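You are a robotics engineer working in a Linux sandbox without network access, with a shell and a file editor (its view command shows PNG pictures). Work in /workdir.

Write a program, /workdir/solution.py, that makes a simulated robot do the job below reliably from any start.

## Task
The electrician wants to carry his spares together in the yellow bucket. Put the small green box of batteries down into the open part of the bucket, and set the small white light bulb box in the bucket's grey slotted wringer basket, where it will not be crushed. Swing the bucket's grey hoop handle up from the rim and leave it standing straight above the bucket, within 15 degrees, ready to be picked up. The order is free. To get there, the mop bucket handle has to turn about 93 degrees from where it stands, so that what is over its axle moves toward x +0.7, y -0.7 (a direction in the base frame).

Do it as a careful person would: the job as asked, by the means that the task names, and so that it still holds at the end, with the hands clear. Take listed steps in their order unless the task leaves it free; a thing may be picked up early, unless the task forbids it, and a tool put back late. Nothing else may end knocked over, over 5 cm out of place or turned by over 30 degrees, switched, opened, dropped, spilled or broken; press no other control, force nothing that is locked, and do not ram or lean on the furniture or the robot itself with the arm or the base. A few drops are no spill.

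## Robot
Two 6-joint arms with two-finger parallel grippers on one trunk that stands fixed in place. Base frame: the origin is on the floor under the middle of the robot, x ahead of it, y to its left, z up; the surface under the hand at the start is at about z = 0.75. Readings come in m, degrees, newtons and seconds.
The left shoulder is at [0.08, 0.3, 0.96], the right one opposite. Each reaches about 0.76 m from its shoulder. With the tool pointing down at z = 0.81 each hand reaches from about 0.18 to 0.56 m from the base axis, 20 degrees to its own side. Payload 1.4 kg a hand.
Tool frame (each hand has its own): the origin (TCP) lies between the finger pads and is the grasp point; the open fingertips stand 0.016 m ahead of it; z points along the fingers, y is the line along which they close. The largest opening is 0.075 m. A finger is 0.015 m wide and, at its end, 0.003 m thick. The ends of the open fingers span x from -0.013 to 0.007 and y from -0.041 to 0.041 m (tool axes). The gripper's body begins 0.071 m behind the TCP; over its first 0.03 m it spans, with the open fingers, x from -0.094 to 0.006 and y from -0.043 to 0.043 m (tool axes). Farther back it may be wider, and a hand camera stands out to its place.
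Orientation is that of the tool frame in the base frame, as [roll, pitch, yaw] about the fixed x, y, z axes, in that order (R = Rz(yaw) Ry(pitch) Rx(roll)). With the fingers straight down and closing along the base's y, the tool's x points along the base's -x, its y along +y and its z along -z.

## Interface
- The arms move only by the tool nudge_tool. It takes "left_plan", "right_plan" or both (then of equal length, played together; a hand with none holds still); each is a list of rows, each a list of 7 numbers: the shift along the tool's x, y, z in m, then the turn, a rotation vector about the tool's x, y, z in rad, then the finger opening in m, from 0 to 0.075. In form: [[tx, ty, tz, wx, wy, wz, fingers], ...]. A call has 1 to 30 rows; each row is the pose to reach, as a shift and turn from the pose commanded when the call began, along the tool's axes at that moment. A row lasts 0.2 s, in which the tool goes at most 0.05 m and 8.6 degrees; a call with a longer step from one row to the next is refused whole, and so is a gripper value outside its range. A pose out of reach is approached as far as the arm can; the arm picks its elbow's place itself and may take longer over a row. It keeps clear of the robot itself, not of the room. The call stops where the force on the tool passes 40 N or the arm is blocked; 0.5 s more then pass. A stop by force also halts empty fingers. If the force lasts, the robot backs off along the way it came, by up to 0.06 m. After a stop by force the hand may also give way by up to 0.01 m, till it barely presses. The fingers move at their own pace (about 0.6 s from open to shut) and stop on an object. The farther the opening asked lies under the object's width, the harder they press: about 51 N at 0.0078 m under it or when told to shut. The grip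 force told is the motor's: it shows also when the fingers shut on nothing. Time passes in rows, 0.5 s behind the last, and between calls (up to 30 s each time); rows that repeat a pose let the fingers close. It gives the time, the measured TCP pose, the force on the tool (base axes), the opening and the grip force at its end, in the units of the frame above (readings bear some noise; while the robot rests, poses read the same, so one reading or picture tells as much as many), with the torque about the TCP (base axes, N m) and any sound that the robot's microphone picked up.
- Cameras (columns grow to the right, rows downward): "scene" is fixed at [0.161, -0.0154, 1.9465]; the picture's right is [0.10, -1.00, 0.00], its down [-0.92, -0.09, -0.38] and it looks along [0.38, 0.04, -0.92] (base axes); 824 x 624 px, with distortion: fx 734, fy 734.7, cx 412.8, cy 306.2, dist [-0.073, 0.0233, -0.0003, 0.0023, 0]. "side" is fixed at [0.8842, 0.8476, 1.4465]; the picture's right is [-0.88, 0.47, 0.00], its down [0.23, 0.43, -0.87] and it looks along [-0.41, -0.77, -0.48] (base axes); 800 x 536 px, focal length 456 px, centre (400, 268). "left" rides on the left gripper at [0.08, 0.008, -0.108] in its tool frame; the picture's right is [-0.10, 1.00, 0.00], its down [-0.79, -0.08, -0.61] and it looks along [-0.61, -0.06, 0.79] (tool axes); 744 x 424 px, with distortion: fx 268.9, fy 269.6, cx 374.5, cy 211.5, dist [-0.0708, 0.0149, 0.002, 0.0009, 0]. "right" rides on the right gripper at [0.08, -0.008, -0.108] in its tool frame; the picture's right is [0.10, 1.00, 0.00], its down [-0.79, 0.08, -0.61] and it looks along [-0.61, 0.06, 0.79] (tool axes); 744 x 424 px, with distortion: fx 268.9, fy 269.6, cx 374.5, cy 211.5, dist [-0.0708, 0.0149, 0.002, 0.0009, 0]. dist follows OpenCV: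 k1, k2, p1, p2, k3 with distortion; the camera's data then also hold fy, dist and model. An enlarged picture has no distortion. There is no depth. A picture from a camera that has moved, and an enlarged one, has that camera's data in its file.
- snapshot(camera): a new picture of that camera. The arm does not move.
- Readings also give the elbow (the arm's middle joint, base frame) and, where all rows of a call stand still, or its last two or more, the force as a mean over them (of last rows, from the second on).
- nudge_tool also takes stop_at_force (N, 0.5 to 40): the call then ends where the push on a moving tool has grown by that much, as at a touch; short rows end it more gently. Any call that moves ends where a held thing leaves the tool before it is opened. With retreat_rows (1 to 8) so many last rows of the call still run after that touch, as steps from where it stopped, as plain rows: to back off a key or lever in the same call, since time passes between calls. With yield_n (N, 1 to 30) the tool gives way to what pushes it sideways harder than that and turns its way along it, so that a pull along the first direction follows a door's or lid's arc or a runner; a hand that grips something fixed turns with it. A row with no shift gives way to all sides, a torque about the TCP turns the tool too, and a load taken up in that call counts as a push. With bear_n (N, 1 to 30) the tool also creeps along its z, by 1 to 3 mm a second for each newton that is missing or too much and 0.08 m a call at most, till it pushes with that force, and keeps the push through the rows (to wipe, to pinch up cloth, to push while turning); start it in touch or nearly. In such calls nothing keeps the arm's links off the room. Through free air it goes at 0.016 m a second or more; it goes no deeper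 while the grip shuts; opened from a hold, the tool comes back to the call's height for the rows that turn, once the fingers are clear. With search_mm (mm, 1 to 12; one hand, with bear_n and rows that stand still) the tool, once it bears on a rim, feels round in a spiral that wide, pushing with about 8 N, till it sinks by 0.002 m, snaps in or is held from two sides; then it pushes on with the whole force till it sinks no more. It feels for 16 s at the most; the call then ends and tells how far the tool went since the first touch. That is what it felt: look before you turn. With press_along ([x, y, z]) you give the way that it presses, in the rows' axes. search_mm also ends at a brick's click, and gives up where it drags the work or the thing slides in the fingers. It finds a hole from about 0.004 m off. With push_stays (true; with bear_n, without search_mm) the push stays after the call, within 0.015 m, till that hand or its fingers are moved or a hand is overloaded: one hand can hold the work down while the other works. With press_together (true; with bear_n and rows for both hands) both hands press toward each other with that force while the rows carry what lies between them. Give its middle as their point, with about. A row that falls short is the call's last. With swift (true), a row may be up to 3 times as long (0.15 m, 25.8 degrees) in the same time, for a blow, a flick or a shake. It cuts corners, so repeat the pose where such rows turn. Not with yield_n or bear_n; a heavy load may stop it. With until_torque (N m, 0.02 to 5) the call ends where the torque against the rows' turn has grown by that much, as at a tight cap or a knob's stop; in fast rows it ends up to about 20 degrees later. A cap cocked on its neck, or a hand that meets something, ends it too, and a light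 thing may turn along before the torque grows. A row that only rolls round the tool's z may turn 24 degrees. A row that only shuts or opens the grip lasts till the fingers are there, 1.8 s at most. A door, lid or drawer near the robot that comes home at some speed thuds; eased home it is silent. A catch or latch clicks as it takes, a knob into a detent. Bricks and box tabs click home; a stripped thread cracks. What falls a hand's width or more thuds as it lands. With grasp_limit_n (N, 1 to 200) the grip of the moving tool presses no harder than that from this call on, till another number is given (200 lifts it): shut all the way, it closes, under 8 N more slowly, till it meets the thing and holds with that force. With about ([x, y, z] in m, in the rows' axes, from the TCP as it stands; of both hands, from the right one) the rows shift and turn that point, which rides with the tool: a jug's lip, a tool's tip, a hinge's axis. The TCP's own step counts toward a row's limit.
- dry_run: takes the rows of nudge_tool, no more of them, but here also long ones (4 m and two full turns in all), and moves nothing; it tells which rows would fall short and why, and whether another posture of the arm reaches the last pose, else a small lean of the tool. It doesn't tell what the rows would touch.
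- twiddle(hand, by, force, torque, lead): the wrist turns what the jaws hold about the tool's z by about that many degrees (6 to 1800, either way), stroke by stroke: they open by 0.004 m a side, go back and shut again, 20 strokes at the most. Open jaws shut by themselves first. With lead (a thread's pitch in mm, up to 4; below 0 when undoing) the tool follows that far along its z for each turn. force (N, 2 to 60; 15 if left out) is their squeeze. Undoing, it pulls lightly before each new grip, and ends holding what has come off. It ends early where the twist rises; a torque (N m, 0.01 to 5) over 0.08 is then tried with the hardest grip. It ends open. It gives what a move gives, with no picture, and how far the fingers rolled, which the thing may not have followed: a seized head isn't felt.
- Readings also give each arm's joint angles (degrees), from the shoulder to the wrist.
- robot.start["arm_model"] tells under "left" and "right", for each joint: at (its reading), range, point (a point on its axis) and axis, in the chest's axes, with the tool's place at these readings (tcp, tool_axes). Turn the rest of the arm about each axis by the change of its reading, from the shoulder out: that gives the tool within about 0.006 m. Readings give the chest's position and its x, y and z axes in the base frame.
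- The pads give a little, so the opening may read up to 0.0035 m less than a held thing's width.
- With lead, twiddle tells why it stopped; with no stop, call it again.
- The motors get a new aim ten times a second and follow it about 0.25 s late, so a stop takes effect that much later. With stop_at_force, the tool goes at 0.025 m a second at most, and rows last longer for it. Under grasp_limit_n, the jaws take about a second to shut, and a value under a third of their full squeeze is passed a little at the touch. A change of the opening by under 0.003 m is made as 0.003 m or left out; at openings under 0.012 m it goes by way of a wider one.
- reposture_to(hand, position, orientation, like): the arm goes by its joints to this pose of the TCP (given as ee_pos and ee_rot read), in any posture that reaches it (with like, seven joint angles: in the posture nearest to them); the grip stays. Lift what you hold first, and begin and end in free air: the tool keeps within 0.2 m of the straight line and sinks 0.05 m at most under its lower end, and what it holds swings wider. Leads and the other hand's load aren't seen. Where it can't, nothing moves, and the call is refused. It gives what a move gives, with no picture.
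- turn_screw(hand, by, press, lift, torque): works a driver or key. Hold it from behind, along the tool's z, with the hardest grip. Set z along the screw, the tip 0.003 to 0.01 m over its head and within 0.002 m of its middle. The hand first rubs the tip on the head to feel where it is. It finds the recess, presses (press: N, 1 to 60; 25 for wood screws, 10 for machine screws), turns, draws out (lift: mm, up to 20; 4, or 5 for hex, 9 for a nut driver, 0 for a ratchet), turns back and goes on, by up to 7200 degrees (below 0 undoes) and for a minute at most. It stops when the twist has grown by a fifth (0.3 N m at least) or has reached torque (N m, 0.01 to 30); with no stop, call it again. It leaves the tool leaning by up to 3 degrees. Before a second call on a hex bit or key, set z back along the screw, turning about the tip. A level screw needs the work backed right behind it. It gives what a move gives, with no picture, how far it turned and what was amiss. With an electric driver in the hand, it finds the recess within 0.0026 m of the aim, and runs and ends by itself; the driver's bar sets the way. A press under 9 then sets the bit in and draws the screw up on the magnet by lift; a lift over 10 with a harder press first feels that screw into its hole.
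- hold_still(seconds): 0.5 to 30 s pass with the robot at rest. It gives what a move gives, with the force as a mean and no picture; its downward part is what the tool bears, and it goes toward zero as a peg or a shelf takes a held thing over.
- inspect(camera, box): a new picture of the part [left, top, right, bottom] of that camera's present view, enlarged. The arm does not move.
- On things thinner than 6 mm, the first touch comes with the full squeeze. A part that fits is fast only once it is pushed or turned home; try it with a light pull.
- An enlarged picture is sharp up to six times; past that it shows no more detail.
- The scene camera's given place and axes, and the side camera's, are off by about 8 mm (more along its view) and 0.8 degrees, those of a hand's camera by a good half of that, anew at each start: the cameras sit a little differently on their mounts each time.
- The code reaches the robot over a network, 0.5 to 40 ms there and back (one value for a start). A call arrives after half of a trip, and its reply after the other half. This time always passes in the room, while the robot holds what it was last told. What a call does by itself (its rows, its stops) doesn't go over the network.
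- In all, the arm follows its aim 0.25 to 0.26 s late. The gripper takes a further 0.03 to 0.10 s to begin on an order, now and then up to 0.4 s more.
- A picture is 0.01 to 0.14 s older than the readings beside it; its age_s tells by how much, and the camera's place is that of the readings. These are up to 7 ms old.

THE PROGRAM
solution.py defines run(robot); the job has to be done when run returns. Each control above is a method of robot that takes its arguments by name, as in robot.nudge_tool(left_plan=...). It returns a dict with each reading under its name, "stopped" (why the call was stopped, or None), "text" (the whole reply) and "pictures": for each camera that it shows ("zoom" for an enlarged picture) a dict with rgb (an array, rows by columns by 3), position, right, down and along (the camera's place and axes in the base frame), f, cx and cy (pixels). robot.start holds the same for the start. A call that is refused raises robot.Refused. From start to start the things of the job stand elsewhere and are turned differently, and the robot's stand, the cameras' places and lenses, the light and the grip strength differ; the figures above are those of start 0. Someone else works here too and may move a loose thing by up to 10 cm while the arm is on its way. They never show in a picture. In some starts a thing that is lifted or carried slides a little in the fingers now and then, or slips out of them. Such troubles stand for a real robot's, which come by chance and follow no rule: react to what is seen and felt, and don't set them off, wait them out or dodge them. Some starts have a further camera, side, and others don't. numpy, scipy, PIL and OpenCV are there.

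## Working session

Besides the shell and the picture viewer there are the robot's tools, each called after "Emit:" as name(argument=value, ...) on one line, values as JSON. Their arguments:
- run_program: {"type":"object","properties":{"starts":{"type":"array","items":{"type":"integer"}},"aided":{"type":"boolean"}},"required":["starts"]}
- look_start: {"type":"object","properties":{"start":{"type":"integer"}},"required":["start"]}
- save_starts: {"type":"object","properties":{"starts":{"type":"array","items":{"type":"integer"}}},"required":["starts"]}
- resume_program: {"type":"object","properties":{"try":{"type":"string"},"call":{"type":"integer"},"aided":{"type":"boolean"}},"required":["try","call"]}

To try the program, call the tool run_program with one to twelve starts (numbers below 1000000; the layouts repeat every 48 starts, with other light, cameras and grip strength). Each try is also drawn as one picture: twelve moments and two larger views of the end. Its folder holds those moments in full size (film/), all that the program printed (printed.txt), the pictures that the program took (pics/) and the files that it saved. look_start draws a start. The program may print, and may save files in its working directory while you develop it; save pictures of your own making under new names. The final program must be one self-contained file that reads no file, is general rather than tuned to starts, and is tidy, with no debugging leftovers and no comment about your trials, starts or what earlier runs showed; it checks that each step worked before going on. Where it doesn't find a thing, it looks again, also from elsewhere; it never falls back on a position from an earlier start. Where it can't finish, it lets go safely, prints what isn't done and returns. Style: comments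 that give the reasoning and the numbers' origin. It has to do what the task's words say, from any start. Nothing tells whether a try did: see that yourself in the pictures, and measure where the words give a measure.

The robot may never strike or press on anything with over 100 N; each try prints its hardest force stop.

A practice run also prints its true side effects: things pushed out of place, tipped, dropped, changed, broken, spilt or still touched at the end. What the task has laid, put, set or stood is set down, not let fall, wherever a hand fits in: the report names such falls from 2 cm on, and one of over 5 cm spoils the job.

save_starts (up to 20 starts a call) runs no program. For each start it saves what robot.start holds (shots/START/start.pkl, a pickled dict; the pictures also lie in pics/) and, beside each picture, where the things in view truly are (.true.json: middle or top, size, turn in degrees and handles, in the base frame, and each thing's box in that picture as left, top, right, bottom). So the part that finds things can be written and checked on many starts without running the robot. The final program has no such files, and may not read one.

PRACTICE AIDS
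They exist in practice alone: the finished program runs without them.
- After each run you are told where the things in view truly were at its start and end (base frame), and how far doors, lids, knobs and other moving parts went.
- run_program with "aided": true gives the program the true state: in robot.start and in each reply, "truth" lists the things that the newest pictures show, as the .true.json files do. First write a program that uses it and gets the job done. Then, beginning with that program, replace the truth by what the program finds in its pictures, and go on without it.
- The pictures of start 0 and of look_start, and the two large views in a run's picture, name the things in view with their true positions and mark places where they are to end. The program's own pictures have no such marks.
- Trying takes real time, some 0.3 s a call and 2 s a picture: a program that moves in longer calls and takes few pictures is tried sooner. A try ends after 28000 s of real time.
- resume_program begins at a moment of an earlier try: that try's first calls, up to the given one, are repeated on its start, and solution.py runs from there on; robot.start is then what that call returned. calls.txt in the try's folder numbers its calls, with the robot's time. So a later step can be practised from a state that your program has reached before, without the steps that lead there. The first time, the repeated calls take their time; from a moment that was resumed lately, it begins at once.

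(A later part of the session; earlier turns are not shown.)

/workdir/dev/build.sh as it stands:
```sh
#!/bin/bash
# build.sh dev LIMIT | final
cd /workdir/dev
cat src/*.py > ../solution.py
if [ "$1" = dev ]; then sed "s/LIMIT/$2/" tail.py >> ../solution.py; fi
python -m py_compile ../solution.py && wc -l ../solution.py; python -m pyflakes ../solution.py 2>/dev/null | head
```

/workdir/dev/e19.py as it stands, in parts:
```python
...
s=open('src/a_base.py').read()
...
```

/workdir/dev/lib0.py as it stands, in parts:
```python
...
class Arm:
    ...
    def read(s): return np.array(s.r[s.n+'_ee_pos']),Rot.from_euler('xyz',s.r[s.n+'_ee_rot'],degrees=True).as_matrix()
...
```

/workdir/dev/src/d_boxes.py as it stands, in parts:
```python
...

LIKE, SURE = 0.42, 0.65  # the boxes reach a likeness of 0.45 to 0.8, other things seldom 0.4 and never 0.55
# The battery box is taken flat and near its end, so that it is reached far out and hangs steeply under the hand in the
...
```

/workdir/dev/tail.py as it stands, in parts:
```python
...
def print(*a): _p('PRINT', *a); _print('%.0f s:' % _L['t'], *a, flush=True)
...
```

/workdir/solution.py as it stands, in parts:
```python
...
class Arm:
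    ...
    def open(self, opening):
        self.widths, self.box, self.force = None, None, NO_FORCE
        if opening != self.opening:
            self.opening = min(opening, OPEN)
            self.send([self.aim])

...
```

```bash
cd /workdir/dev; python - <<'E'
import re
p='src/d_boxes.py'; s=open(p).read()
old="LIKE, SURE = 0.42, 0.65  # the boxes reach a likeness of 0.45 to 0.8, other things seldom 0.4 and never 0.55"
new="LIKE, SURE = 0.42, 0.65  # a box has a likeness of 0.45 in shade and 0.8 in good light; other things stay under 0.55"
assert old in s; open(p,'w').write(s.replace(old,new))
E
./build.sh final; grep -n "truth\|open(['\"]\|pickle" ../solution.py | head; cp -r src src_v023; md5sum ../solution.py
```

```text
1822 ../solution.py
c6d85e5494a75c255cc608cc55c66b19  ../solution.py
```

Emit:
run_program(starts=[194,198,201,205,207,211,215,217,221,224,229,238])

```text
start 194: the program ran to its end; ended at 286 s after 144 calls; force stops 1, the hardest at 40 N; side effects: mop bucket is still touched; mop bucket/bail is still touched; picture: runs/023_start194/film.png
truly, at the start (base frame, m): battery box middle [0.777, 0.303, 0.78], turned 3.0 degrees; mop bucket middle [0.577, -0.095, 0.895], turned -135.0 degrees; bulb box middle [0.314, -0.222, 0.8], turned 45.0 degrees; mop bucket top [0.531, -0.14, 0.907], turned -135.0 degrees; mop bucket handle middle [0.512, -0.029, 0.991], turned to 93.0 degrees (shut 93.0, open -93.0); tea flask middle [0.509, -0.315, 0.862], turned 53.0 degrees; flask cap middle [0.509, -0.315, 0.966], turned 53.0 degrees; checked napkin middle [0.349, -0.506, 0.75], its own corners [[0.402, -0.639, 0.751], [0.481, -0.458, 0.751], [0.3, -0.378, 0.751], [0.221, -0.559, 0.751]], 100% lying open; mug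 middle [0.62, -0.567, 0.796], turned 83.0 degrees
truly, at the end (base frame, m): battery box middle [0.577, -0.029, 0.797], turned -78.0 degrees; mop bucket middle [0.548, -0.083, 0.9], turned -136.0 degrees; bulb box middle [0.503, -0.124, 0.964], turned 23.0 degrees; mop bucket handle middle [0.483, -0.012, 0.993], turned to 93.0 degrees (shut 93.0, open -93.0); flask cap middle [0.509, -0.315, 0.966], turned 53.0 degrees; seeded roll middle [0.691, -0.099, 0.78]; tea flask middle [0.509, -0.315, 0.862], turned 53.0 degrees; checked napkin middle [0.349, -0.506, 0.75], its own corners [[0.402, -0.639, 0.751], [0.481, -0.458, 0.751], [0.3, -0.378, 0.751], [0.221, -0.559, 0.751]], 100% lying open; snag list pad middle [0.852, 0.088, 0.753], turned 145.0 degrees; mug middle [0.62, -0.567, 0.796], turned 83.0 degrees
truly, parts that move: mop bucket handle turns from 93 (shut) to -93 (open) degrees: 93 at the start, 93 to 93 on the way, 93 at the end
Trouble with setting the bulb box in the basket: the right hand lost its hold.
Trouble with raising the hoop: the left arm was stopped: stopped in row 16 (left hand): the arm was blocked; the commanded pose is now the measured one.
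Trouble with raising the hoop: the left arm was stopped: stopped in row 4 (left hand): the arm was blocked; the commanded pose is now the measured one.
Trouble with raising the hoop: the left arm was stopped: stopped in row 3 (left hand): the force on the tool passed its limit at 40 N (the readings are from after the stop); the commanded pose is now the measured one.
Trouble with raising the hoop: the left arm was stopped: stopped in row 1 (left hand): the arm was blocked (hand on something outside); the commanded pose is now the measured one.
Not done: raising the hoop.
Trouble with taking the hands away: the left arm was stopped: stopped in row 1 (left hand): the arm was blocked (hand on something outside); the commanded pose is now the measured one.
Trouble with taking the hands away: the left arm was stopped: stopped in row 1 (left hand): the arm was blocked (hand on something outside); the commanded pose is now the measured one.
Not done: taking the hands away.

start 198: the program ran to its end; ended at 263 s after 132 calls; force stops 0; side effects: none; picture: runs/023_start198/film.png
truly, at the start (base frame, m): battery box middle [0.72, 0.342, 0.78], turned -15.0 degrees; mop bucket middle [0.613, 0.012, 0.895], turned -135.0 degrees; bulb box middle [0.349, -0.116, 0.8], turned 45.0 degrees; mop bucket top [0.567, -0.034, 0.907], turned -135.0 degrees; mop bucket handle middle [0.547, 0.077, 0.991], turned to 93.0 degrees (shut 93.0, open -93.0); checked napkin middle [0.384, -0.4, 0.75], its own corners [[0.437, -0.533, 0.751], [0.517, -0.352, 0.751], [0.335, -0.272, 0.751], [0.256, -0.453, 0.751]], 100% lying open; tea flask middle [0.544, -0.209, 0.862], turned 53.0 degrees; flask cap middle [0.544, -0.209, 0.966], turned 53.0 degrees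; mug middle [0.656, -0.46, 0.796], turned 83.0 degrees
truly, at the end (base frame, m): battery box middle [0.609, 0.071, 0.794], turned -24.0 degrees; mop bucket middle [0.592, 0.014, 0.895], turned -135.0 degrees; bulb box middle [0.546, -0.034, 0.957], turned 29.0 degrees; mop bucket handle middle [0.591, 0.016, 1.089], turned to 1.2 degrees (shut 93.0, open -93.0); flask cap middle [0.544, -0.209, 0.966], turned 53.0 degrees; checked napkin middle [0.384, -0.4, 0.75], its own corners [[0.437, -0.533, 0.751], [0.517, -0.352, 0.751], [0.335, -0.272, 0.751], [0.256, -0.453, 0.751]], 100% lying open; tea flask middle [0.544, -0.209, 0.862], turned 53.0 degrees; mug middle [0.656, -0.46, 0.796], turned 83.0 degrees
truly, parts that move: mop bucket handle turns from 93 (shut) to -93 (open) degrees: 93 at the start, 1.2 to 93 on the way, 1.2 at the end
Trouble with putting the battery box in the bucket: the hand is held up 0.279 m over the floor.
Done: both boxes are in the bucket and its hoop stands upright.

start 201: the program ran to its end; ended at 251 s after 124 calls; force stops 0; side effects: none; picture: runs/023_start201/film.png
truly, at the start (base frame, m): battery box middle [0.698, 0.332, 0.78], turned 116.0 degrees; mop bucket middle [0.577, -0.024, 0.895], turned -135.0 degrees; bulb box middle [0.314, -0.151, 0.8], turned 45.0 degrees; mop bucket top [0.531, -0.07, 0.907], turned -135.0 degrees; mop bucket handle middle [0.512, 0.042, 0.991], turned to 93.0 degrees (shut 93.0, open -93.0); checked napkin middle [0.349, -0.435, 0.75], its own corners [[0.402, -0.568, 0.751], [0.481, -0.388, 0.751], [0.3, -0.307, 0.751], [0.221, -0.488, 0.751]], 100% lying open; tea flask middle [0.509, -0.244, 0.862], turned 53.0 degrees; flask cap middle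 [0.509, -0.244, 0.966], turned 53.0 degrees; mug middle [0.62, -0.496, 0.796], turned 83.0 degrees
truly, at the end (base frame, m): battery box middle [0.585, 0.04, 0.794], turned 155.0 degrees; mop bucket middle [0.556, -0.013, 0.895], turned -137.0 degrees; bulb box middle [0.51, -0.058, 0.957], turned 26.0 degrees; mop bucket handle middle [0.556, -0.013, 1.089], turned to 0.5 degrees (shut 93.0, open -93.0); flask cap middle [0.509, -0.244, 0.966], turned 53.0 degrees; tea flask middle [0.509, -0.244, 0.862], turned 53.0 degrees; checked napkin middle [0.349, -0.435, 0.75], its own corners [[0.402, -0.568, 0.751], [0.481, -0.388, 0.751], [0.3, -0.307, 0.751], [0.221, -0.488, 0.751]], 100% lying open; mug middle [0.62, -0.496, 0.796], turned 83.0 degrees
truly, parts that move: mop bucket handle turns from 93 (shut) to -93 (open) degrees: 93 at the start, 0.5 to 93 on the way, 0.5 at the end
Done: both boxes are in the bucket and its hoop stands upright.

start 205: the program ran to its end; ended at 251 s after 128 calls; force stops 0; side effects: none; picture: runs/023_start205/film.png
truly, at the start (base frame, m): battery box middle [0.767, 0.377, 0.78], turned -134.0 degrees; mop bucket middle [0.577, -0.024, 0.895], turned -135.0 degrees; bulb box middle [0.314, -0.151, 0.8], turned 45.0 degrees; mop bucket top [0.531, -0.07, 0.907], turned -135.0 degrees; mop bucket handle middle [0.512, 0.042, 0.991], turned to 93.0 degrees (shut 93.0, open -93.0); checked napkin middle [0.349, -0.435, 0.75], its own corners [[0.402, -0.568, 0.751], [0.481, -0.388, 0.751], [0.3, -0.307, 0.751], [0.221, -0.488, 0.751]], 100% lying open; tea flask middle [0.509, -0.244, 0.862], turned 53.0 degrees; flask cap middle [0.509, -0.244, 0.966], turned 53.0 degrees; mug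 middle [0.62, -0.496, 0.796], turned 83.0 degrees
truly, at the end (base frame, m): battery box middle [0.58, 0.039, 0.794], turned 144.0 degrees; mop bucket middle [0.561, -0.02, 0.895], turned -136.0 degrees; bulb box middle [0.517, -0.069, 0.957], turned 29.0 degrees; mop bucket handle middle [0.561, -0.02, 1.089], turned to 0.3 degrees (shut 93.0, open -93.0); flask cap middle [0.509, -0.244, 0.966], turned 53.0 degrees; tea flask middle [0.509, -0.244, 0.862], turned 53.0 degrees; checked napkin middle [0.349, -0.435, 0.75], its own corners [[0.402, -0.568, 0.751], [0.481, -0.388, 0.751], [0.3, -0.307, 0.751], [0.221, -0.488, 0.751]], 100% lying open; mug middle [0.62, -0.496, 0.796], turned 83.0 degrees
truly, parts that move: mop bucket handle turns from 93 (shut) to -93 (open) degrees: 93 at the start, 0.3 to 93 on the way, 0.3 at the end
Done: both boxes are in the bucket and its hoop stands upright.

start 207: the program ran to its end; ended at 325 s after 158 calls; force stops 0; side effects: none; picture: runs/023_start207/film.png
truly, at the start (base frame, m): battery box middle [0.727, 0.267, 0.78], turned 124.0 degrees; mop bucket middle [0.613, -0.059, 0.895], turned -135.0 degrees; bulb box middle [0.349, -0.186, 0.8], turned 45.0 degrees; mop bucket top [0.567, -0.105, 0.907], turned -135.0 degrees; mop bucket handle middle [0.547, 0.006, 0.991], turned to 93.0 degrees (shut 93.0, open -93.0); tea flask middle [0.544, -0.279, 0.862], turned 53.0 degrees; flask cap middle [0.544, -0.279, 0.966], turned 53.0 degrees; checked napkin middle [0.384, -0.47, 0.75], its own corners [[0.437, -0.604, 0.751], [0.517, -0.423, 0.751], [0.335, -0.342, 0.751], [0.256, -0.523, 0.751]], 100% lying open; mug middle [0.656, -0.531, 0.796], turned 83.0 degrees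; seeded roll middle [0.755, -0.068, 0.775]
truly, at the end (base frame, m): battery box middle [0.629, -0.004, 0.794], turned 150.0 degrees; mop bucket middle [0.595, -0.05, 0.895], turned -134.0 degrees; bulb box middle [0.55, -0.094, 0.957], turned 24.0 degrees; mop bucket handle middle [0.593, -0.048, 1.089], turned to 1.8 degrees (shut 93.0, open -93.0); flask cap middle [0.544, -0.279, 0.966], turned 53.0 degrees; tea flask middle [0.544, -0.279, 0.862], turned 53.0 degrees; checked napkin middle [0.384, -0.47, 0.75], its own corners [[0.437, -0.604, 0.751], [0.517, -0.423, 0.751], [0.335, -0.342, 0.751], [0.256, -0.523, 0.751]], 100% lying open; mug middle [0.656, -0.531, 0.796], turned 83.0 degrees
truly, parts that move: mop bucket handle turns from 93 (shut) to -93 (open) degrees: 93 at the start, 1.8 to 93 on the way, 1.8 at the end
Trouble with putting the battery box in the bucket: the left hand lost its hold.
Trouble with putting the battery box in the bucket: the hand is held up 0.279 m over the floor.
Trouble with putting the battery box in the bucket: the hand is held up 0.197 m over the floor.
Done: both boxes are in the bucket and its hoop stands upright.

start 211: the program ran to its end; ended at 255 s after 124 calls; force stops 0; side effects: none; picture: runs/023_start211/film.png
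truly, at the start (base frame, m): battery box middle [0.8, 0.308, 0.78], turned -150.0 degrees; mop bucket middle [0.613, -0.059, 0.895], turned -135.0 degrees; bulb box middle [0.349, -0.186, 0.8], turned 45.0 degrees; mop bucket top [0.567, -0.105, 0.907], turned -135.0 degrees; mop bucket handle middle [0.547, 0.006, 0.991], turned to 93.0 degrees (shut 93.0, open -93.0); tea flask middle [0.544, -0.279, 0.862], turned 53.0 degrees; flask cap middle [0.544, -0.279, 0.966], turned 53.0 degrees; checked napkin middle [0.384, -0.47, 0.75], its own corners [[0.437, -0.604, 0.751], [0.517, -0.423, 0.751], [0.335, -0.342, 0.751], [0.256, -0.523, 0.751]], 100% lying open; mug middle [0.656, -0.531, 0.796], turned 83.0 degrees; seeded roll middle [0.755, -0.068, 0.775]
truly, at the end (base frame, m): battery box middle [0.622, 0.005, 0.794], turned 164.0 degrees; mop bucket middle [0.597, -0.052, 0.895], turned -135.0 degrees; bulb box middle [0.554, -0.093, 0.957], turned 22.0 degrees; mop bucket handle middle [0.597, -0.052, 1.089], turned to 0.2 degrees (shut 93.0, open -93.0); flask cap middle [0.544, -0.279, 0.966], turned 53.0 degrees; tea flask middle [0.544, -0.279, 0.862], turned 53.0 degrees; checked napkin middle [0.384, -0.47, 0.75], its own corners [[0.437, -0.604, 0.751], [0.517, -0.423, 0.751], [0.335, -0.342, 0.751], [0.256, -0.523, 0.751]], 100% lying open; mug middle [0.656, -0.531, 0.796], turned 83.0 degrees
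truly, parts that move: mop bucket handle turns from 93 (shut) to -93 (open) degrees: 93 at the start, 0.2 to 93 on the way, 0.2 at the end
Done: both boxes are in the bucket and its hoop stands upright.

start 215: the program ran to its end; ended at 285 s after 145 calls; force stops 0; side effects: none; picture: runs/023_start215/film.png
truly, at the start (base frame, m): battery box middle [0.776, 0.41, 0.78], turned 147.0 degrees; mop bucket middle [0.577, -0.024, 0.895], turned -135.0 degrees; bulb box middle [0.314, -0.151, 0.8], turned 45.0 degrees; mop bucket top [0.531, -0.07, 0.907], turned -135.0 degrees; mop bucket handle middle [0.512, 0.042, 0.991], turned to 93.0 degrees (shut 93.0, open -93.0); checked napkin middle [0.349, -0.435, 0.75], its own corners [[0.402, -0.568, 0.751], [0.481, -0.388, 0.751], [0.3, -0.307, 0.751], [0.221, -0.488, 0.751]], 100% lying open; tea flask middle [0.509, -0.244, 0.862], turned 53.0 degrees; flask cap middle [0.509, -0.244, 0.966], turned 53.0 degrees; mug middle [0.62, -0.496, 0.796], turned 83.0 degrees
truly, at the end (base frame, m): battery box middle [0.599, 0.043, 0.794], turned 141.0 degrees; mop bucket middle [0.568, -0.018, 0.895], turned -135.0 degrees; bulb box middle [0.53, -0.062, 0.957], turned 31.0 degrees; mop bucket handle middle [0.568, -0.017, 1.089], turned to 0.8 degrees (shut 93.0, open -93.0); flask cap middle [0.509, -0.244, 0.966], turned 53.0 degrees; tea flask middle [0.509, -0.244, 0.862], turned 53.0 degrees; checked napkin middle [0.349, -0.435, 0.75], its own corners [[0.402, -0.568, 0.751], [0.481, -0.388, 0.751], [0.3, -0.307, 0.751], [0.221, -0.488, 0.751]], 100% lying open; mug middle [0.62, -0.496, 0.796], turned 83.0 degrees
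truly, parts that move: mop bucket handle turns from 93 (shut) to -93 (open) degrees: 93 at the start, 0.8 to 93 on the way, 0.8 at the end
Done: both boxes are in the bucket and its hoop stands upright.

start 217: the program ran to its end; ended at 255 s after 124 calls; force stops 0; side effects: none; picture: runs/023_start217/film.png
truly, at the start (base frame, m): battery box middle [0.699, 0.269, 0.78], turned -153.0 degrees; mop bucket middle [0.577, -0.095, 0.895], turned -135.0 degrees; bulb box middle [0.314, -0.222, 0.8], turned 45.0 degrees; mop bucket top [0.531, -0.14, 0.907], turned -135.0 degrees; mop bucket handle middle [0.512, -0.029, 0.991], turned to 93.0 degrees (shut 93.0, open -93.0); tea flask middle [0.509, -0.315, 0.862], turned 53.0 degrees; flask cap middle [0.509, -0.315, 0.966], turned 53.0 degrees; checked napkin middle [0.349, -0.506, 0.75], its own corners [[0.402, -0.639, 0.751], [0.481, -0.458, 0.751], [0.3, -0.378, 0.751], [0.221, -0.559, 0.751]], 100% lying open; mug middle [0.62, -0.567, 0.796], turned 83.0 degrees
truly, at the end (base frame, m): battery box middle [0.589, -0.028, 0.794], turned 133.0 degrees; mop bucket middle [0.568, -0.083, 0.895], turned -135.0 degrees; bulb box middle [0.526, -0.129, 0.957], turned 21.0 degrees; mop bucket handle middle [0.568, -0.083, 1.089], turned to 0.2 degrees (shut 93.0, open -93.0); flask cap middle [0.509, -0.315, 0.966], turned 53.0 degrees; tea flask middle [0.509, -0.315, 0.862], turned 53.0 degrees; checked napkin middle [0.349, -0.506, 0.75], its own corners [[0.402, -0.639, 0.751], [0.481, -0.458, 0.751], [0.3, -0.378, 0.751], [0.221, -0.559, 0.751]], 100% lying open; mug middle [0.62, -0.567, 0.796], turned 83.0 degrees
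truly, parts that move: mop bucket handle turns from 93 (shut) to -93 (open) degrees: 93 at the start, 0.2 to 93 on the way, 0.2 at the end
Done: both boxes are in the bucket and its hoop stands upright.

start 221: the program ran to its end; ended at 256 s after 128 calls; force stops 0; side effects: none; picture: runs/023_start221/film.png
truly, at the start (base frame, m): battery box middle [0.742, 0.354, 0.78], turned -120.0 degrees; mop bucket middle [0.542, -0.059, 0.895], turned -135.0 degrees; bulb box middle [0.278, -0.186, 0.8], turned 45.0 degrees; mop bucket top [0.496, -0.105, 0.907], turned -135.0 degrees; mop bucket handle middle [0.476, 0.006, 0.991], turned to 93.0 degrees (shut 93.0, open -93.0); tea flask middle [0.473, -0.279, 0.862], turned 53.0 degrees; flask cap middle [0.473, -0.279, 0.966], turned 53.0 degrees; checked napkin middle [0.314, -0.47, 0.75], its own corners [[0.367, -0.604, 0.751], [0.446, -0.423, 0.751], [0.264, -0.342, 0.751], [0.185, -0.523, 0.751]], 100% lying open; mug middle [0.585, -0.531, 0.796], turned 83.0 degrees; snag list pad middle [0.786, 0.136, 0.753], turned 137.0 degrees
truly, at the end (base frame, m): battery box middle [0.575, 0.007, 0.794], turned 134.0 degrees; mop bucket middle [0.528, -0.046, 0.895], turned -136.0 degrees; bulb box middle [0.485, -0.093, 0.957], turned 23.0 degrees; mop bucket top [0.482, -0.091, 0.907], turned -136.0 degrees; mop bucket handle middle [0.527, -0.045, 1.089], turned to 0.7 degrees (shut 93.0, open -93.0); flask cap middle [0.473, -0.279, 0.966], turned 53.0 degrees; tea flask middle [0.473, -0.279, 0.862], turned 53.0 degrees; checked napkin middle [0.314, -0.47, 0.75], its own corners [[0.367, -0.604, 0.751], [0.446, -0.423, 0.751], [0.264, -0.342, 0.751], [0.185, -0.523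, 0.751]], 100% lying open; mug middle [0.585, -0.531, 0.796], turned 83.0 degrees
truly, parts that move: mop bucket handle turns from 93 (shut) to -93 (open) degrees: 93 at the start, 0.7 to 93 on the way, 0.7 at the end
Done: both boxes are in the bucket and its hoop stands upright.

start 224: the program ran to its end; ended at 255 s after 129 calls; force stops 0; side effects: none; picture: runs/023_start224/film.png
truly, at the start (base frame, m): battery box middle [0.765, 0.362, 0.78], turned -23.0 degrees; mop bucket middle [0.577, -0.024, 0.895], turned -135.0 degrees; bulb box middle [0.314, -0.151, 0.8], turned 45.0 degrees; mop bucket top [0.531, -0.07, 0.907], turned -135.0 degrees; mop bucket handle middle [0.512, 0.042, 0.991], turned to 93.0 degrees (shut 93.0, open -93.0); checked napkin middle [0.349, -0.435, 0.75], its own corners [[0.402, -0.568, 0.751], [0.481, -0.388, 0.751], [0.3, -0.307, 0.751], [0.221, -0.488, 0.751]], 100% lying open; tea flask middle [0.509, -0.244, 0.862], turned 53.0 degrees; flask cap middle [0.509, -0.244, 0.966], turned 53.0 degrees; mug middle [0.62, -0.496, 0.796], turned 83.0 degrees
truly, at the end (base frame, m): battery box middle [0.59, 0.026, 0.794], turned -54.0 degrees; mop bucket middle [0.561, -0.02, 0.895], turned -136.0 degrees; bulb box middle [0.517, -0.062, 0.957], turned 29.0 degrees; mop bucket handle middle [0.561, -0.02, 1.089], turned to 0.1 degrees (shut 93.0, open -93.0); flask cap middle [0.509, -0.244, 0.966], turned 53.0 degrees; tea flask middle [0.509, -0.244, 0.862], turned 53.0 degrees; checked napkin middle [0.349, -0.435, 0.75], its own corners [[0.402, -0.568, 0.751], [0.481, -0.388, 0.751], [0.3, -0.307, 0.751], [0.221, -0.488, 0.751]], 100% lying open; mug middle [0.62, -0.496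, 0.796], turned 83.0 degrees
truly, parts that move: mop bucket handle turns from 93 (shut) to -93 (open) degrees: 93 at the start, 0.1 to 93 on the way, 0.1 at the end
Done: both boxes are in the bucket and its hoop stands upright.

start 229: the program ran to its end; ended at 253 s after 127 calls; force stops 0; side effects: none; picture: runs/023_start229/film.png
truly, at the start (base frame, m): battery box middle [0.75, 0.287, 0.78], turned -166.0 degrees; mop bucket middle [0.613, -0.059, 0.895], turned -135.0 degrees; bulb box middle [0.349, -0.186, 0.8], turned 45.0 degrees; mop bucket top [0.567, -0.105, 0.907], turned -135.0 degrees; mop bucket handle middle [0.547, 0.006, 0.991], turned to 93.0 degrees (shut 93.0, open -93.0); tea flask middle [0.544, -0.279, 0.862], turned 53.0 degrees; flask cap middle [0.544, -0.279, 0.966], turned 53.0 degrees; checked napkin middle [0.384, -0.47, 0.75], its own corners [[0.437, -0.604, 0.751], [0.517, -0.423, 0.751], [0.335, -0.342, 0.751], [0.256, -0.523, 0.751]], 100% lying open; mug middle [0.656, -0.531, 0.796], turned 83.0 degrees; seeded roll middle [0.755, -0.068, 0.775]
truly, at the end (base frame, m): battery box middle [0.624, 0.005, 0.794], turned 82.0 degrees; mop bucket middle [0.593, -0.052, 0.895], turned -136.0 degrees; bulb box middle [0.549, -0.097, 0.957], turned 24.0 degrees; mop bucket handle middle [0.592, -0.051, 1.089], turned to 0.7 degrees (shut 93.0, open -93.0); flask cap middle [0.544, -0.279, 0.966], turned 53.0 degrees; tea flask middle [0.544, -0.279, 0.862], turned 53.0 degrees; checked napkin middle [0.384, -0.47, 0.75], its own corners [[0.437, -0.604, 0.751], [0.517, -0.423, 0.751], [0.335, -0.342, 0.751], [0.256, -0.523, 0.751]], 100% lying open; mug middle [0.656, -0.531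, 0.796], turned 83.0 degrees
truly, parts that move: mop bucket handle turns from 93 (shut) to -93 (open) degrees: 93 at the start, 0.7 to 93 on the way, 0.7 at the end
Done: both boxes are in the bucket and its hoop stands upright.

start 238: the program ran to its end; ended at 284 s after 146 calls; force stops 0; side effects: none; picture: runs/023_start238/film.png
truly, at the start (base frame, m): battery box middle [0.759, 0.317, 0.78], turned 132.0 degrees; mop bucket middle [0.613, -0.059, 0.895], turned -135.0 degrees; bulb box middle [0.349, -0.186, 0.8], turned 45.0 degrees; mop bucket top [0.567, -0.105, 0.907], turned -135.0 degrees; mop bucket handle middle [0.547, 0.006, 0.991], turned to 93.0 degrees (shut 93.0, open -93.0); tea flask middle [0.544, -0.279, 0.862], turned 53.0 degrees; flask cap middle [0.544, -0.279, 0.966], turned 53.0 degrees; checked napkin middle [0.384, -0.47, 0.75], its own corners [[0.437, -0.604, 0.751], [0.517, -0.423, 0.751], [0.335, -0.342, 0.751], [0.256, -0.523, 0.751]], 100% lying open; mug middle [0.656, -0.531, 0.796], turned 83.0 degrees; seeded roll middle [0.755, -0.068, 0.775]
truly, at the end (base frame, m): battery box middle [0.621, 0.004, 0.794], turned 141.0 degrees; mop bucket middle [0.595, -0.052, 0.895], turned -135.0 degrees; bulb box middle [0.554, -0.097, 0.957], turned 27.0 degrees; mop bucket handle middle [0.593, -0.049, 1.089], turned to 2.0 degrees (shut 93.0, open -93.0); flask cap middle [0.544, -0.279, 0.966], turned 53.0 degrees; tea flask middle [0.544, -0.279, 0.862], turned 53.0 degrees; checked napkin middle [0.384, -0.47, 0.75], its own corners [[0.437, -0.604, 0.751], [0.517, -0.423, 0.751], [0.335, -0.342, 0.751], [0.256, -0.523, 0.751]], 100% lying open; mug middle [0.656, -0.531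, 0.796], turned 83.0 degrees
truly, parts that move: mop bucket handle turns from 93 (shut) to -93 (open) degrees: 93 at the start, 2 to 93 on the way, 2 at the end
Done: both boxes are in the bucket and its hoop stands upright.
```

```bash
cd /workdir/runs/023_start194; ls; ls pics | tail -30; cat calls.txt | sed -n 85,150p | cut -c1-200
```

```text
calls.txt
film
film.png
pics
printed.txt
solution.py
094_scene.json
094_scene.png
097_left.json
097_left.png
100_left.json
100_left.png
108_left.json
108_left.png
110_left.json
110_left.png
118_left.json
118_left.png
121_left.json
121_left.png
125_left.json
125_left.png
139_left.json
139_left.png
146_left.json
146_left.png
152_scene.json
152_scene.png
154_scene.json
154_scene.png
156_scene.json
156_scene.png
158_scene.json
158_scene.png
164_scene.json
164_scene.png
85 171.2 s nudge_tool
86 173.3 s nudge_tool
87 174.9 s nudge_tool
88 174.9 s snapshot
89 176.9 s nudge_tool
90 176.9 s snapshot
91 178.6 s nudge_tool
92 182.0 s nudge_tool
93 183.9 s nudge_tool
94 186.2 s nudge_tool
95 191.9 s nudge_tool
96 191.9 s snapshot
97 196.7 s nudge_tool
98 199.0 s nudge_tool
99 199.0 s snapshot
100 201.8 s nudge_tool
101 203.9 s nudge_tool
102 203.9 s snapshot
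103 207.2 s nudge_tool
104 210.1 s nudge_tool
105 212.9 s nudge_tool
106 215.2 s nudge_tool
107 220.0 s nudge_tool
108 221.9 s nudge_tool
109 224.6 s nudge_tool
110 227.9 s nudge_tool
111 229.8 s nudge_tool
112 230.7 s nudge_tool
113 234.3 s nudge_tool
114 234.3 s snapshot
115 237.1 s nudge_tool
116 241.3 s nudge_tool
117 243.7 s nudge_tool
118 244.7 s nudge_tool
119 247.4 s nudge_tool
120 247.4 s snapshot
121 249.5 s nudge_tool
122 251.6 s nudge_tool
123 252.7 s nudge_tool
124 255.8 s nudge_tool
125 255.8 s snapshot
126 259.9 s nudge_tool
127 259.9 s snapshot
128 263.5 s nudge_tool
129 263.5 s snapshot
130 266.5 s nudge_tool
131 266.5 s snapshot
132 268.3 s nudge_tool
133 269.4 s nudge_tool
134 270.6 s nudge_tool
135 271.7 s nudge_tool
136 273.4 s nudge_tool
137 273.4 s snapshot
138 275.0 s nudge_tool
139 278.8 s nudge_tool
140 280.1 s nudge_tool
141 282.6 s nudge_tool
142 284.2 s nudge_tool
143 284.9 s nudge_tool
144 285.7 s nudge_tool
```

View /workdir/runs/023_start194/film.png

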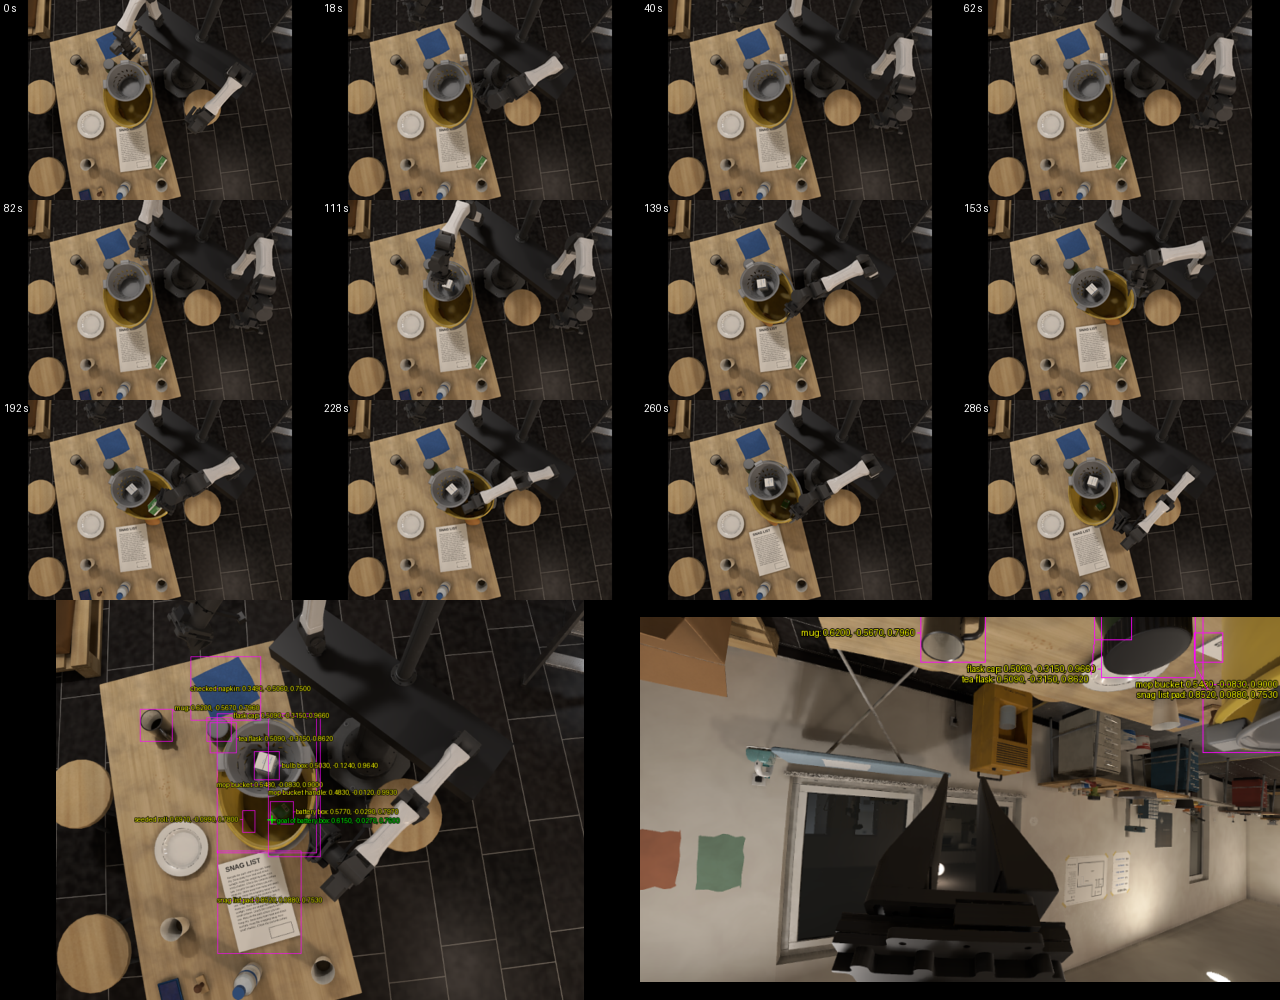

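```bash
cd /workdir/runs/023_start194; ls film; ls pics | grep png | tail -12; python - <<'E'
import cv2,glob,numpy as np
fs=sorted(glob.glob('pics/*.png'))[-8:]
print(fs)
ims=[cv2.resize(cv2.imread(f),(560,400)) for f in fs]
for i,f in zip(ims,fs): cv2.putText(i,f,(5,20),0,0.6,(0,255,255),2)
cv2.imwrite('/tmp/m.png',np.vstack([np.hstack(ims[i:i+3]+[np.zeros_like(ims[0])]*(3-len(ims[i:i+3]))) for i in (0,3,6)]))
E
```

```text
00_0s.png
01_18s.png
02_40s.png
03_62s.png
04_82s.png
05_111s.png
06_139s.png
07_153s.png
08_192s.png
09_228s.png
10_260s.png
11_286s.png
108_left.png
110_left.png
118_left.png
121_left.png
125_left.png
139_left.png
146_left.png
152_scene.png
154_scene.png
156_scene.png
158_scene.png
164_scene.png
['pics/125_left.png', 'pics/139_left.png', 'pics/146_left.png', 'pics/152_scene.png', 'pics/154_scene.png', 'pics/156_scene.png', 'pics/158_scene.png', 'pics/164_scene.png']
```

View /tmp/m.png

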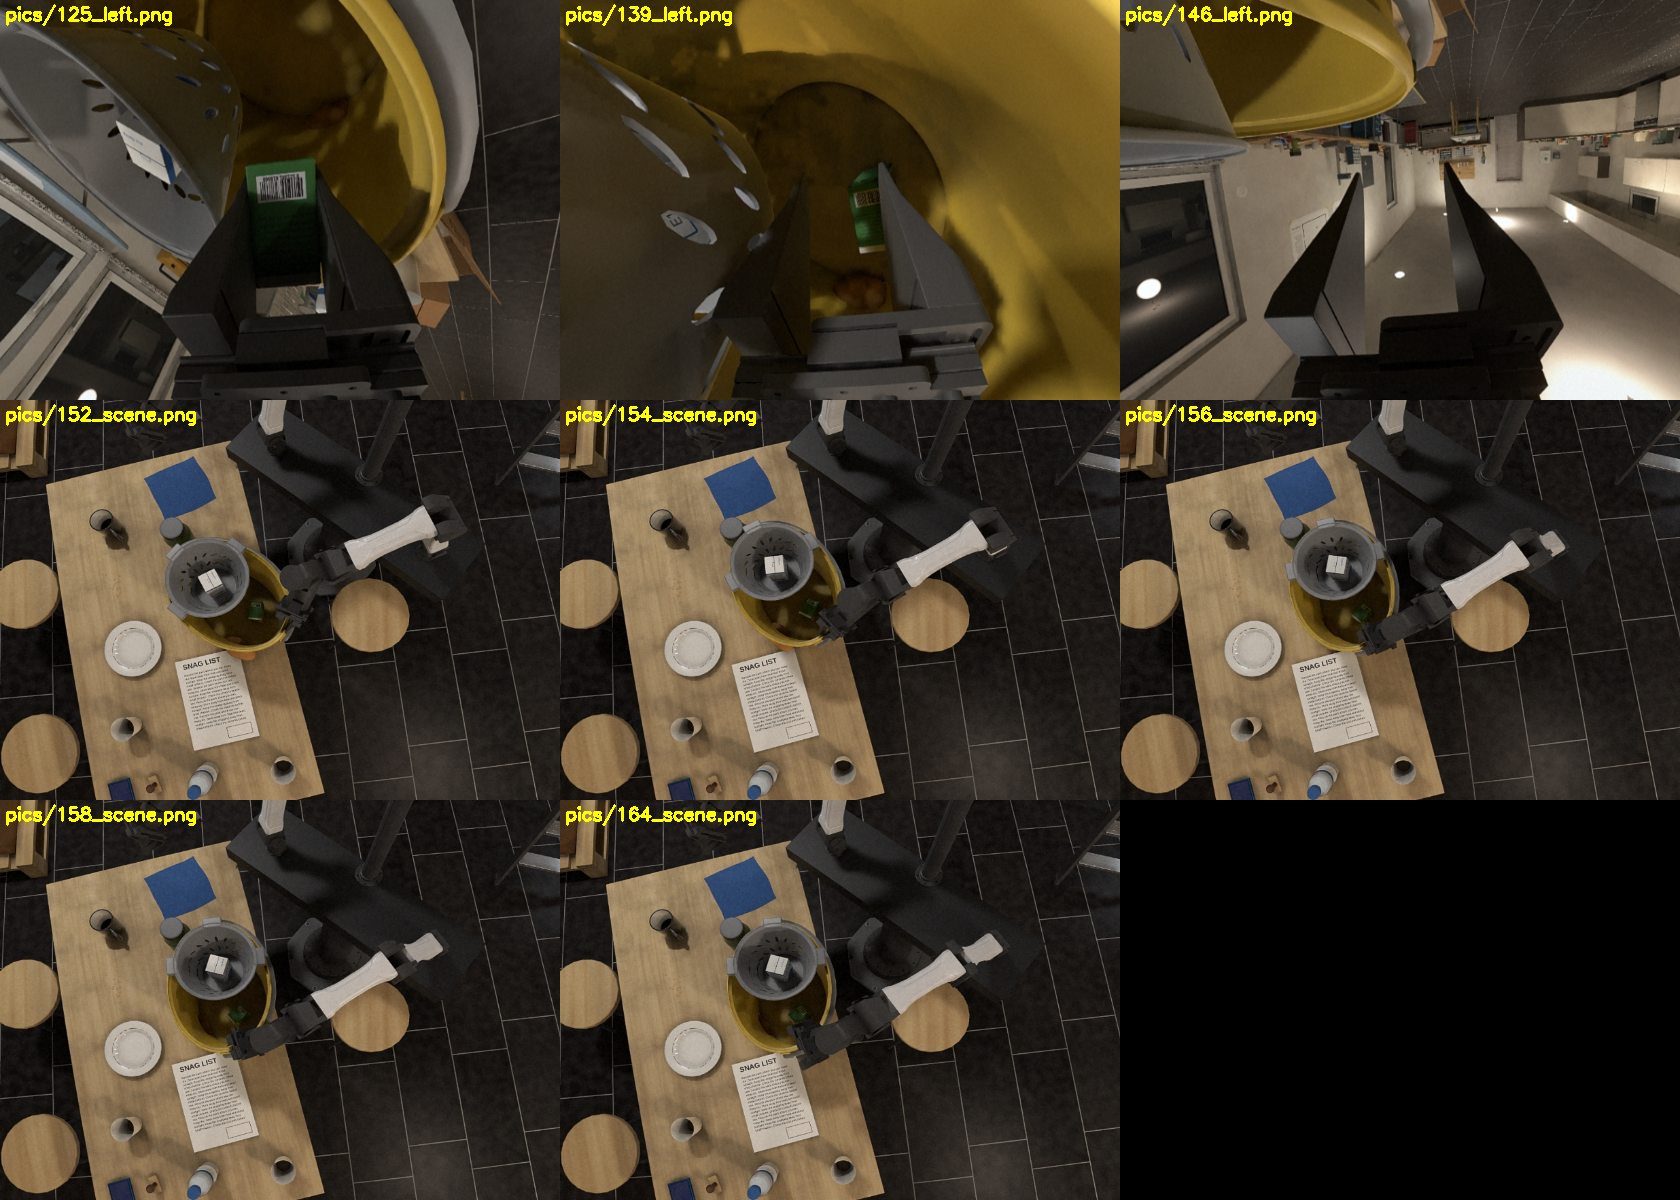

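```bash
cd /workdir/dev; cp ../solution.py final_v023.py; ./build.sh dev 6000
```

```text
1897 ../solution.py
```

Emit:
run_program(starts=[194,198,207], aided=true)

```text
start 194: the program ran to its end; ended at 267 s after 128 calls; force stops 0; side effects: none; picture: runs/024_start194/film.png
truly, at the start (base frame, m): battery box middle [0.777, 0.303, 0.78], turned 3.0 degrees; mop bucket middle [0.577, -0.095, 0.895], turned -135.0 degrees; bulb box middle [0.314, -0.222, 0.8], turned 45.0 degrees; mop bucket top [0.531, -0.14, 0.907], turned -135.0 degrees; mop bucket handle middle [0.512, -0.029, 0.991], turned to 93.0 degrees (shut 93.0, open -93.0); tea flask middle [0.509, -0.315, 0.862], turned 53.0 degrees; flask cap middle [0.509, -0.315, 0.966], turned 53.0 degrees; checked napkin middle [0.349, -0.506, 0.75], its own corners [[0.402, -0.639, 0.751], [0.481, -0.458, 0.751], [0.3, -0.378, 0.751], [0.221, -0.559, 0.751]], 100% lying open; mug middle [0.62, -0.567, 0.796], turned 83.0 degrees
truly, at the end (base frame, m): battery box middle [0.579, -0.022, 0.794], turned -51.0 degrees; mop bucket middle [0.554, -0.085, 0.895], turned -137.0 degrees; bulb box middle [0.509, -0.129, 0.957], turned 23.0 degrees; mop bucket handle middle [0.552, -0.082, 1.089], turned to 2.2 degrees (shut 93.0, open -93.0); flask cap middle [0.509, -0.315, 0.966], turned 53.0 degrees; tea flask middle [0.509, -0.315, 0.862], turned 53.0 degrees; checked napkin middle [0.349, -0.506, 0.75], its own corners [[0.402, -0.639, 0.751], [0.481, -0.458, 0.751], [0.3, -0.378, 0.751], [0.221, -0.559, 0.751]], 100% lying open; mug middle [0.62, -0.567, 0.796], turned 83.0 degrees
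truly, parts that move: mop bucket handle turns from 93 (shut) to -93 (open) degrees: 93 at the start, 2.2 to 93 on the way, 2.2 at the end
266 s: Done: both boxes are in the bucket and its hoop stands upright.
266 s: real time 1480 s, cpu 51 s

start 198: the program ran to its end; ended at 244 s after 124 calls; force stops 0; side effects: none; picture: runs/024_start198/film.png
truly, at the start (base frame, m): battery box middle [0.72, 0.342, 0.78], turned -15.0 degrees; mop bucket middle [0.613, 0.012, 0.895], turned -135.0 degrees; bulb box middle [0.349, -0.116, 0.8], turned 45.0 degrees; mop bucket top [0.567, -0.034, 0.907], turned -135.0 degrees; mop bucket handle middle [0.547, 0.077, 0.991], turned to 93.0 degrees (shut 93.0, open -93.0); checked napkin middle [0.384, -0.4, 0.75], its own corners [[0.437, -0.533, 0.751], [0.517, -0.352, 0.751], [0.335, -0.272, 0.751], [0.256, -0.453, 0.751]], 100% lying open; tea flask middle [0.544, -0.209, 0.862], turned 53.0 degrees; flask cap middle [0.544, -0.209, 0.966], turned 53.0 degrees; mug middle [0.656, -0.46, 0.796], turned 83.0 degrees
truly, at the end (base frame, m): battery box middle [0.614, 0.072, 0.794], turned -34.0 degrees; mop bucket middle [0.594, 0.015, 0.895], turned -134.0 degrees; bulb box middle [0.549, -0.033, 0.957], turned 33.0 degrees; mop bucket handle middle [0.592, 0.017, 1.089], turned to 1.5 degrees (shut 93.0, open -93.0); flask cap middle [0.544, -0.209, 0.966], turned 53.0 degrees; checked napkin middle [0.384, -0.4, 0.75], its own corners [[0.437, -0.533, 0.751], [0.517, -0.352, 0.751], [0.335, -0.272, 0.751], [0.256, -0.453, 0.751]], 100% lying open; tea flask middle [0.544, -0.209, 0.862], turned 53.0 degrees; mug middle [0.656, -0.46, 0.796], turned 83.0 degrees
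truly, parts that move: mop bucket handle turns from 93 (shut) to -93 (open) degrees: 93 at the start, 1.5 to 93 on the way, 1.5 at the end
244 s: Done: both boxes are in the bucket and its hoop stands upright.
244 s: real time 1418 s, cpu 37 s

start 207: the program ran to its end; ended at 280 s after 136 calls; force stops 1, the hardest at 40 N; side effects: none; picture: runs/024_start207/film.png
truly, at the start (base frame, m): battery box middle [0.727, 0.267, 0.78], turned 124.0 degrees; mop bucket middle [0.613, -0.059, 0.895], turned -135.0 degrees; bulb box middle [0.349, -0.186, 0.8], turned 45.0 degrees; mop bucket top [0.567, -0.105, 0.907], turned -135.0 degrees; mop bucket handle middle [0.547, 0.006, 0.991], turned to 93.0 degrees (shut 93.0, open -93.0); tea flask middle [0.544, -0.279, 0.862], turned 53.0 degrees; flask cap middle [0.544, -0.279, 0.966], turned 53.0 degrees; checked napkin middle [0.384, -0.47, 0.75], its own corners [[0.437, -0.604, 0.751], [0.517, -0.423, 0.751], [0.335, -0.342, 0.751], [0.256, -0.523, 0.751]], 100% lying open; mug middle [0.656, -0.531, 0.796], turned 83.0 degrees; seeded roll middle [0.755, -0.068, 0.775]
truly, at the end (base frame, m): battery box middle [0.619, 0.006, 0.794], turned 178.0 degrees; mop bucket middle [0.593, -0.05, 0.895], turned -134.0 degrees; bulb box middle [0.548, -0.095, 0.957], turned 26.0 degrees; mop bucket handle middle [0.591, -0.049, 1.089], turned to 1.5 degrees (shut 93.0, open -93.0); flask cap middle [0.544, -0.279, 0.966], turned 53.0 degrees; tea flask middle [0.544, -0.279, 0.862], turned 53.0 degrees; checked napkin middle [0.384, -0.47, 0.75], its own corners [[0.437, -0.604, 0.751], [0.517, -0.423, 0.751], [0.335, -0.342, 0.751], [0.256, -0.523, 0.751]], 100% lying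 open; mug middle [0.656, -0.531, 0.796], turned 83.0 degrees
truly, parts that move: mop bucket handle turns from 93 (shut) to -93 (open) degrees: 93 at the start, 1.5 to 93 on the way, 1.5 at the end
164 s: Trouble with putting the battery box in the bucket: the left arm was stopped: stopped in row 9 (left hand): the force on the tool passed its limit at 40 N (the readings are from after the stop); the commanded pose is now the measured one.
280 s: Done: both boxes are in the bucket and its hoop stands upright.
280 s: real time 1501 s, cpu 49 s
```

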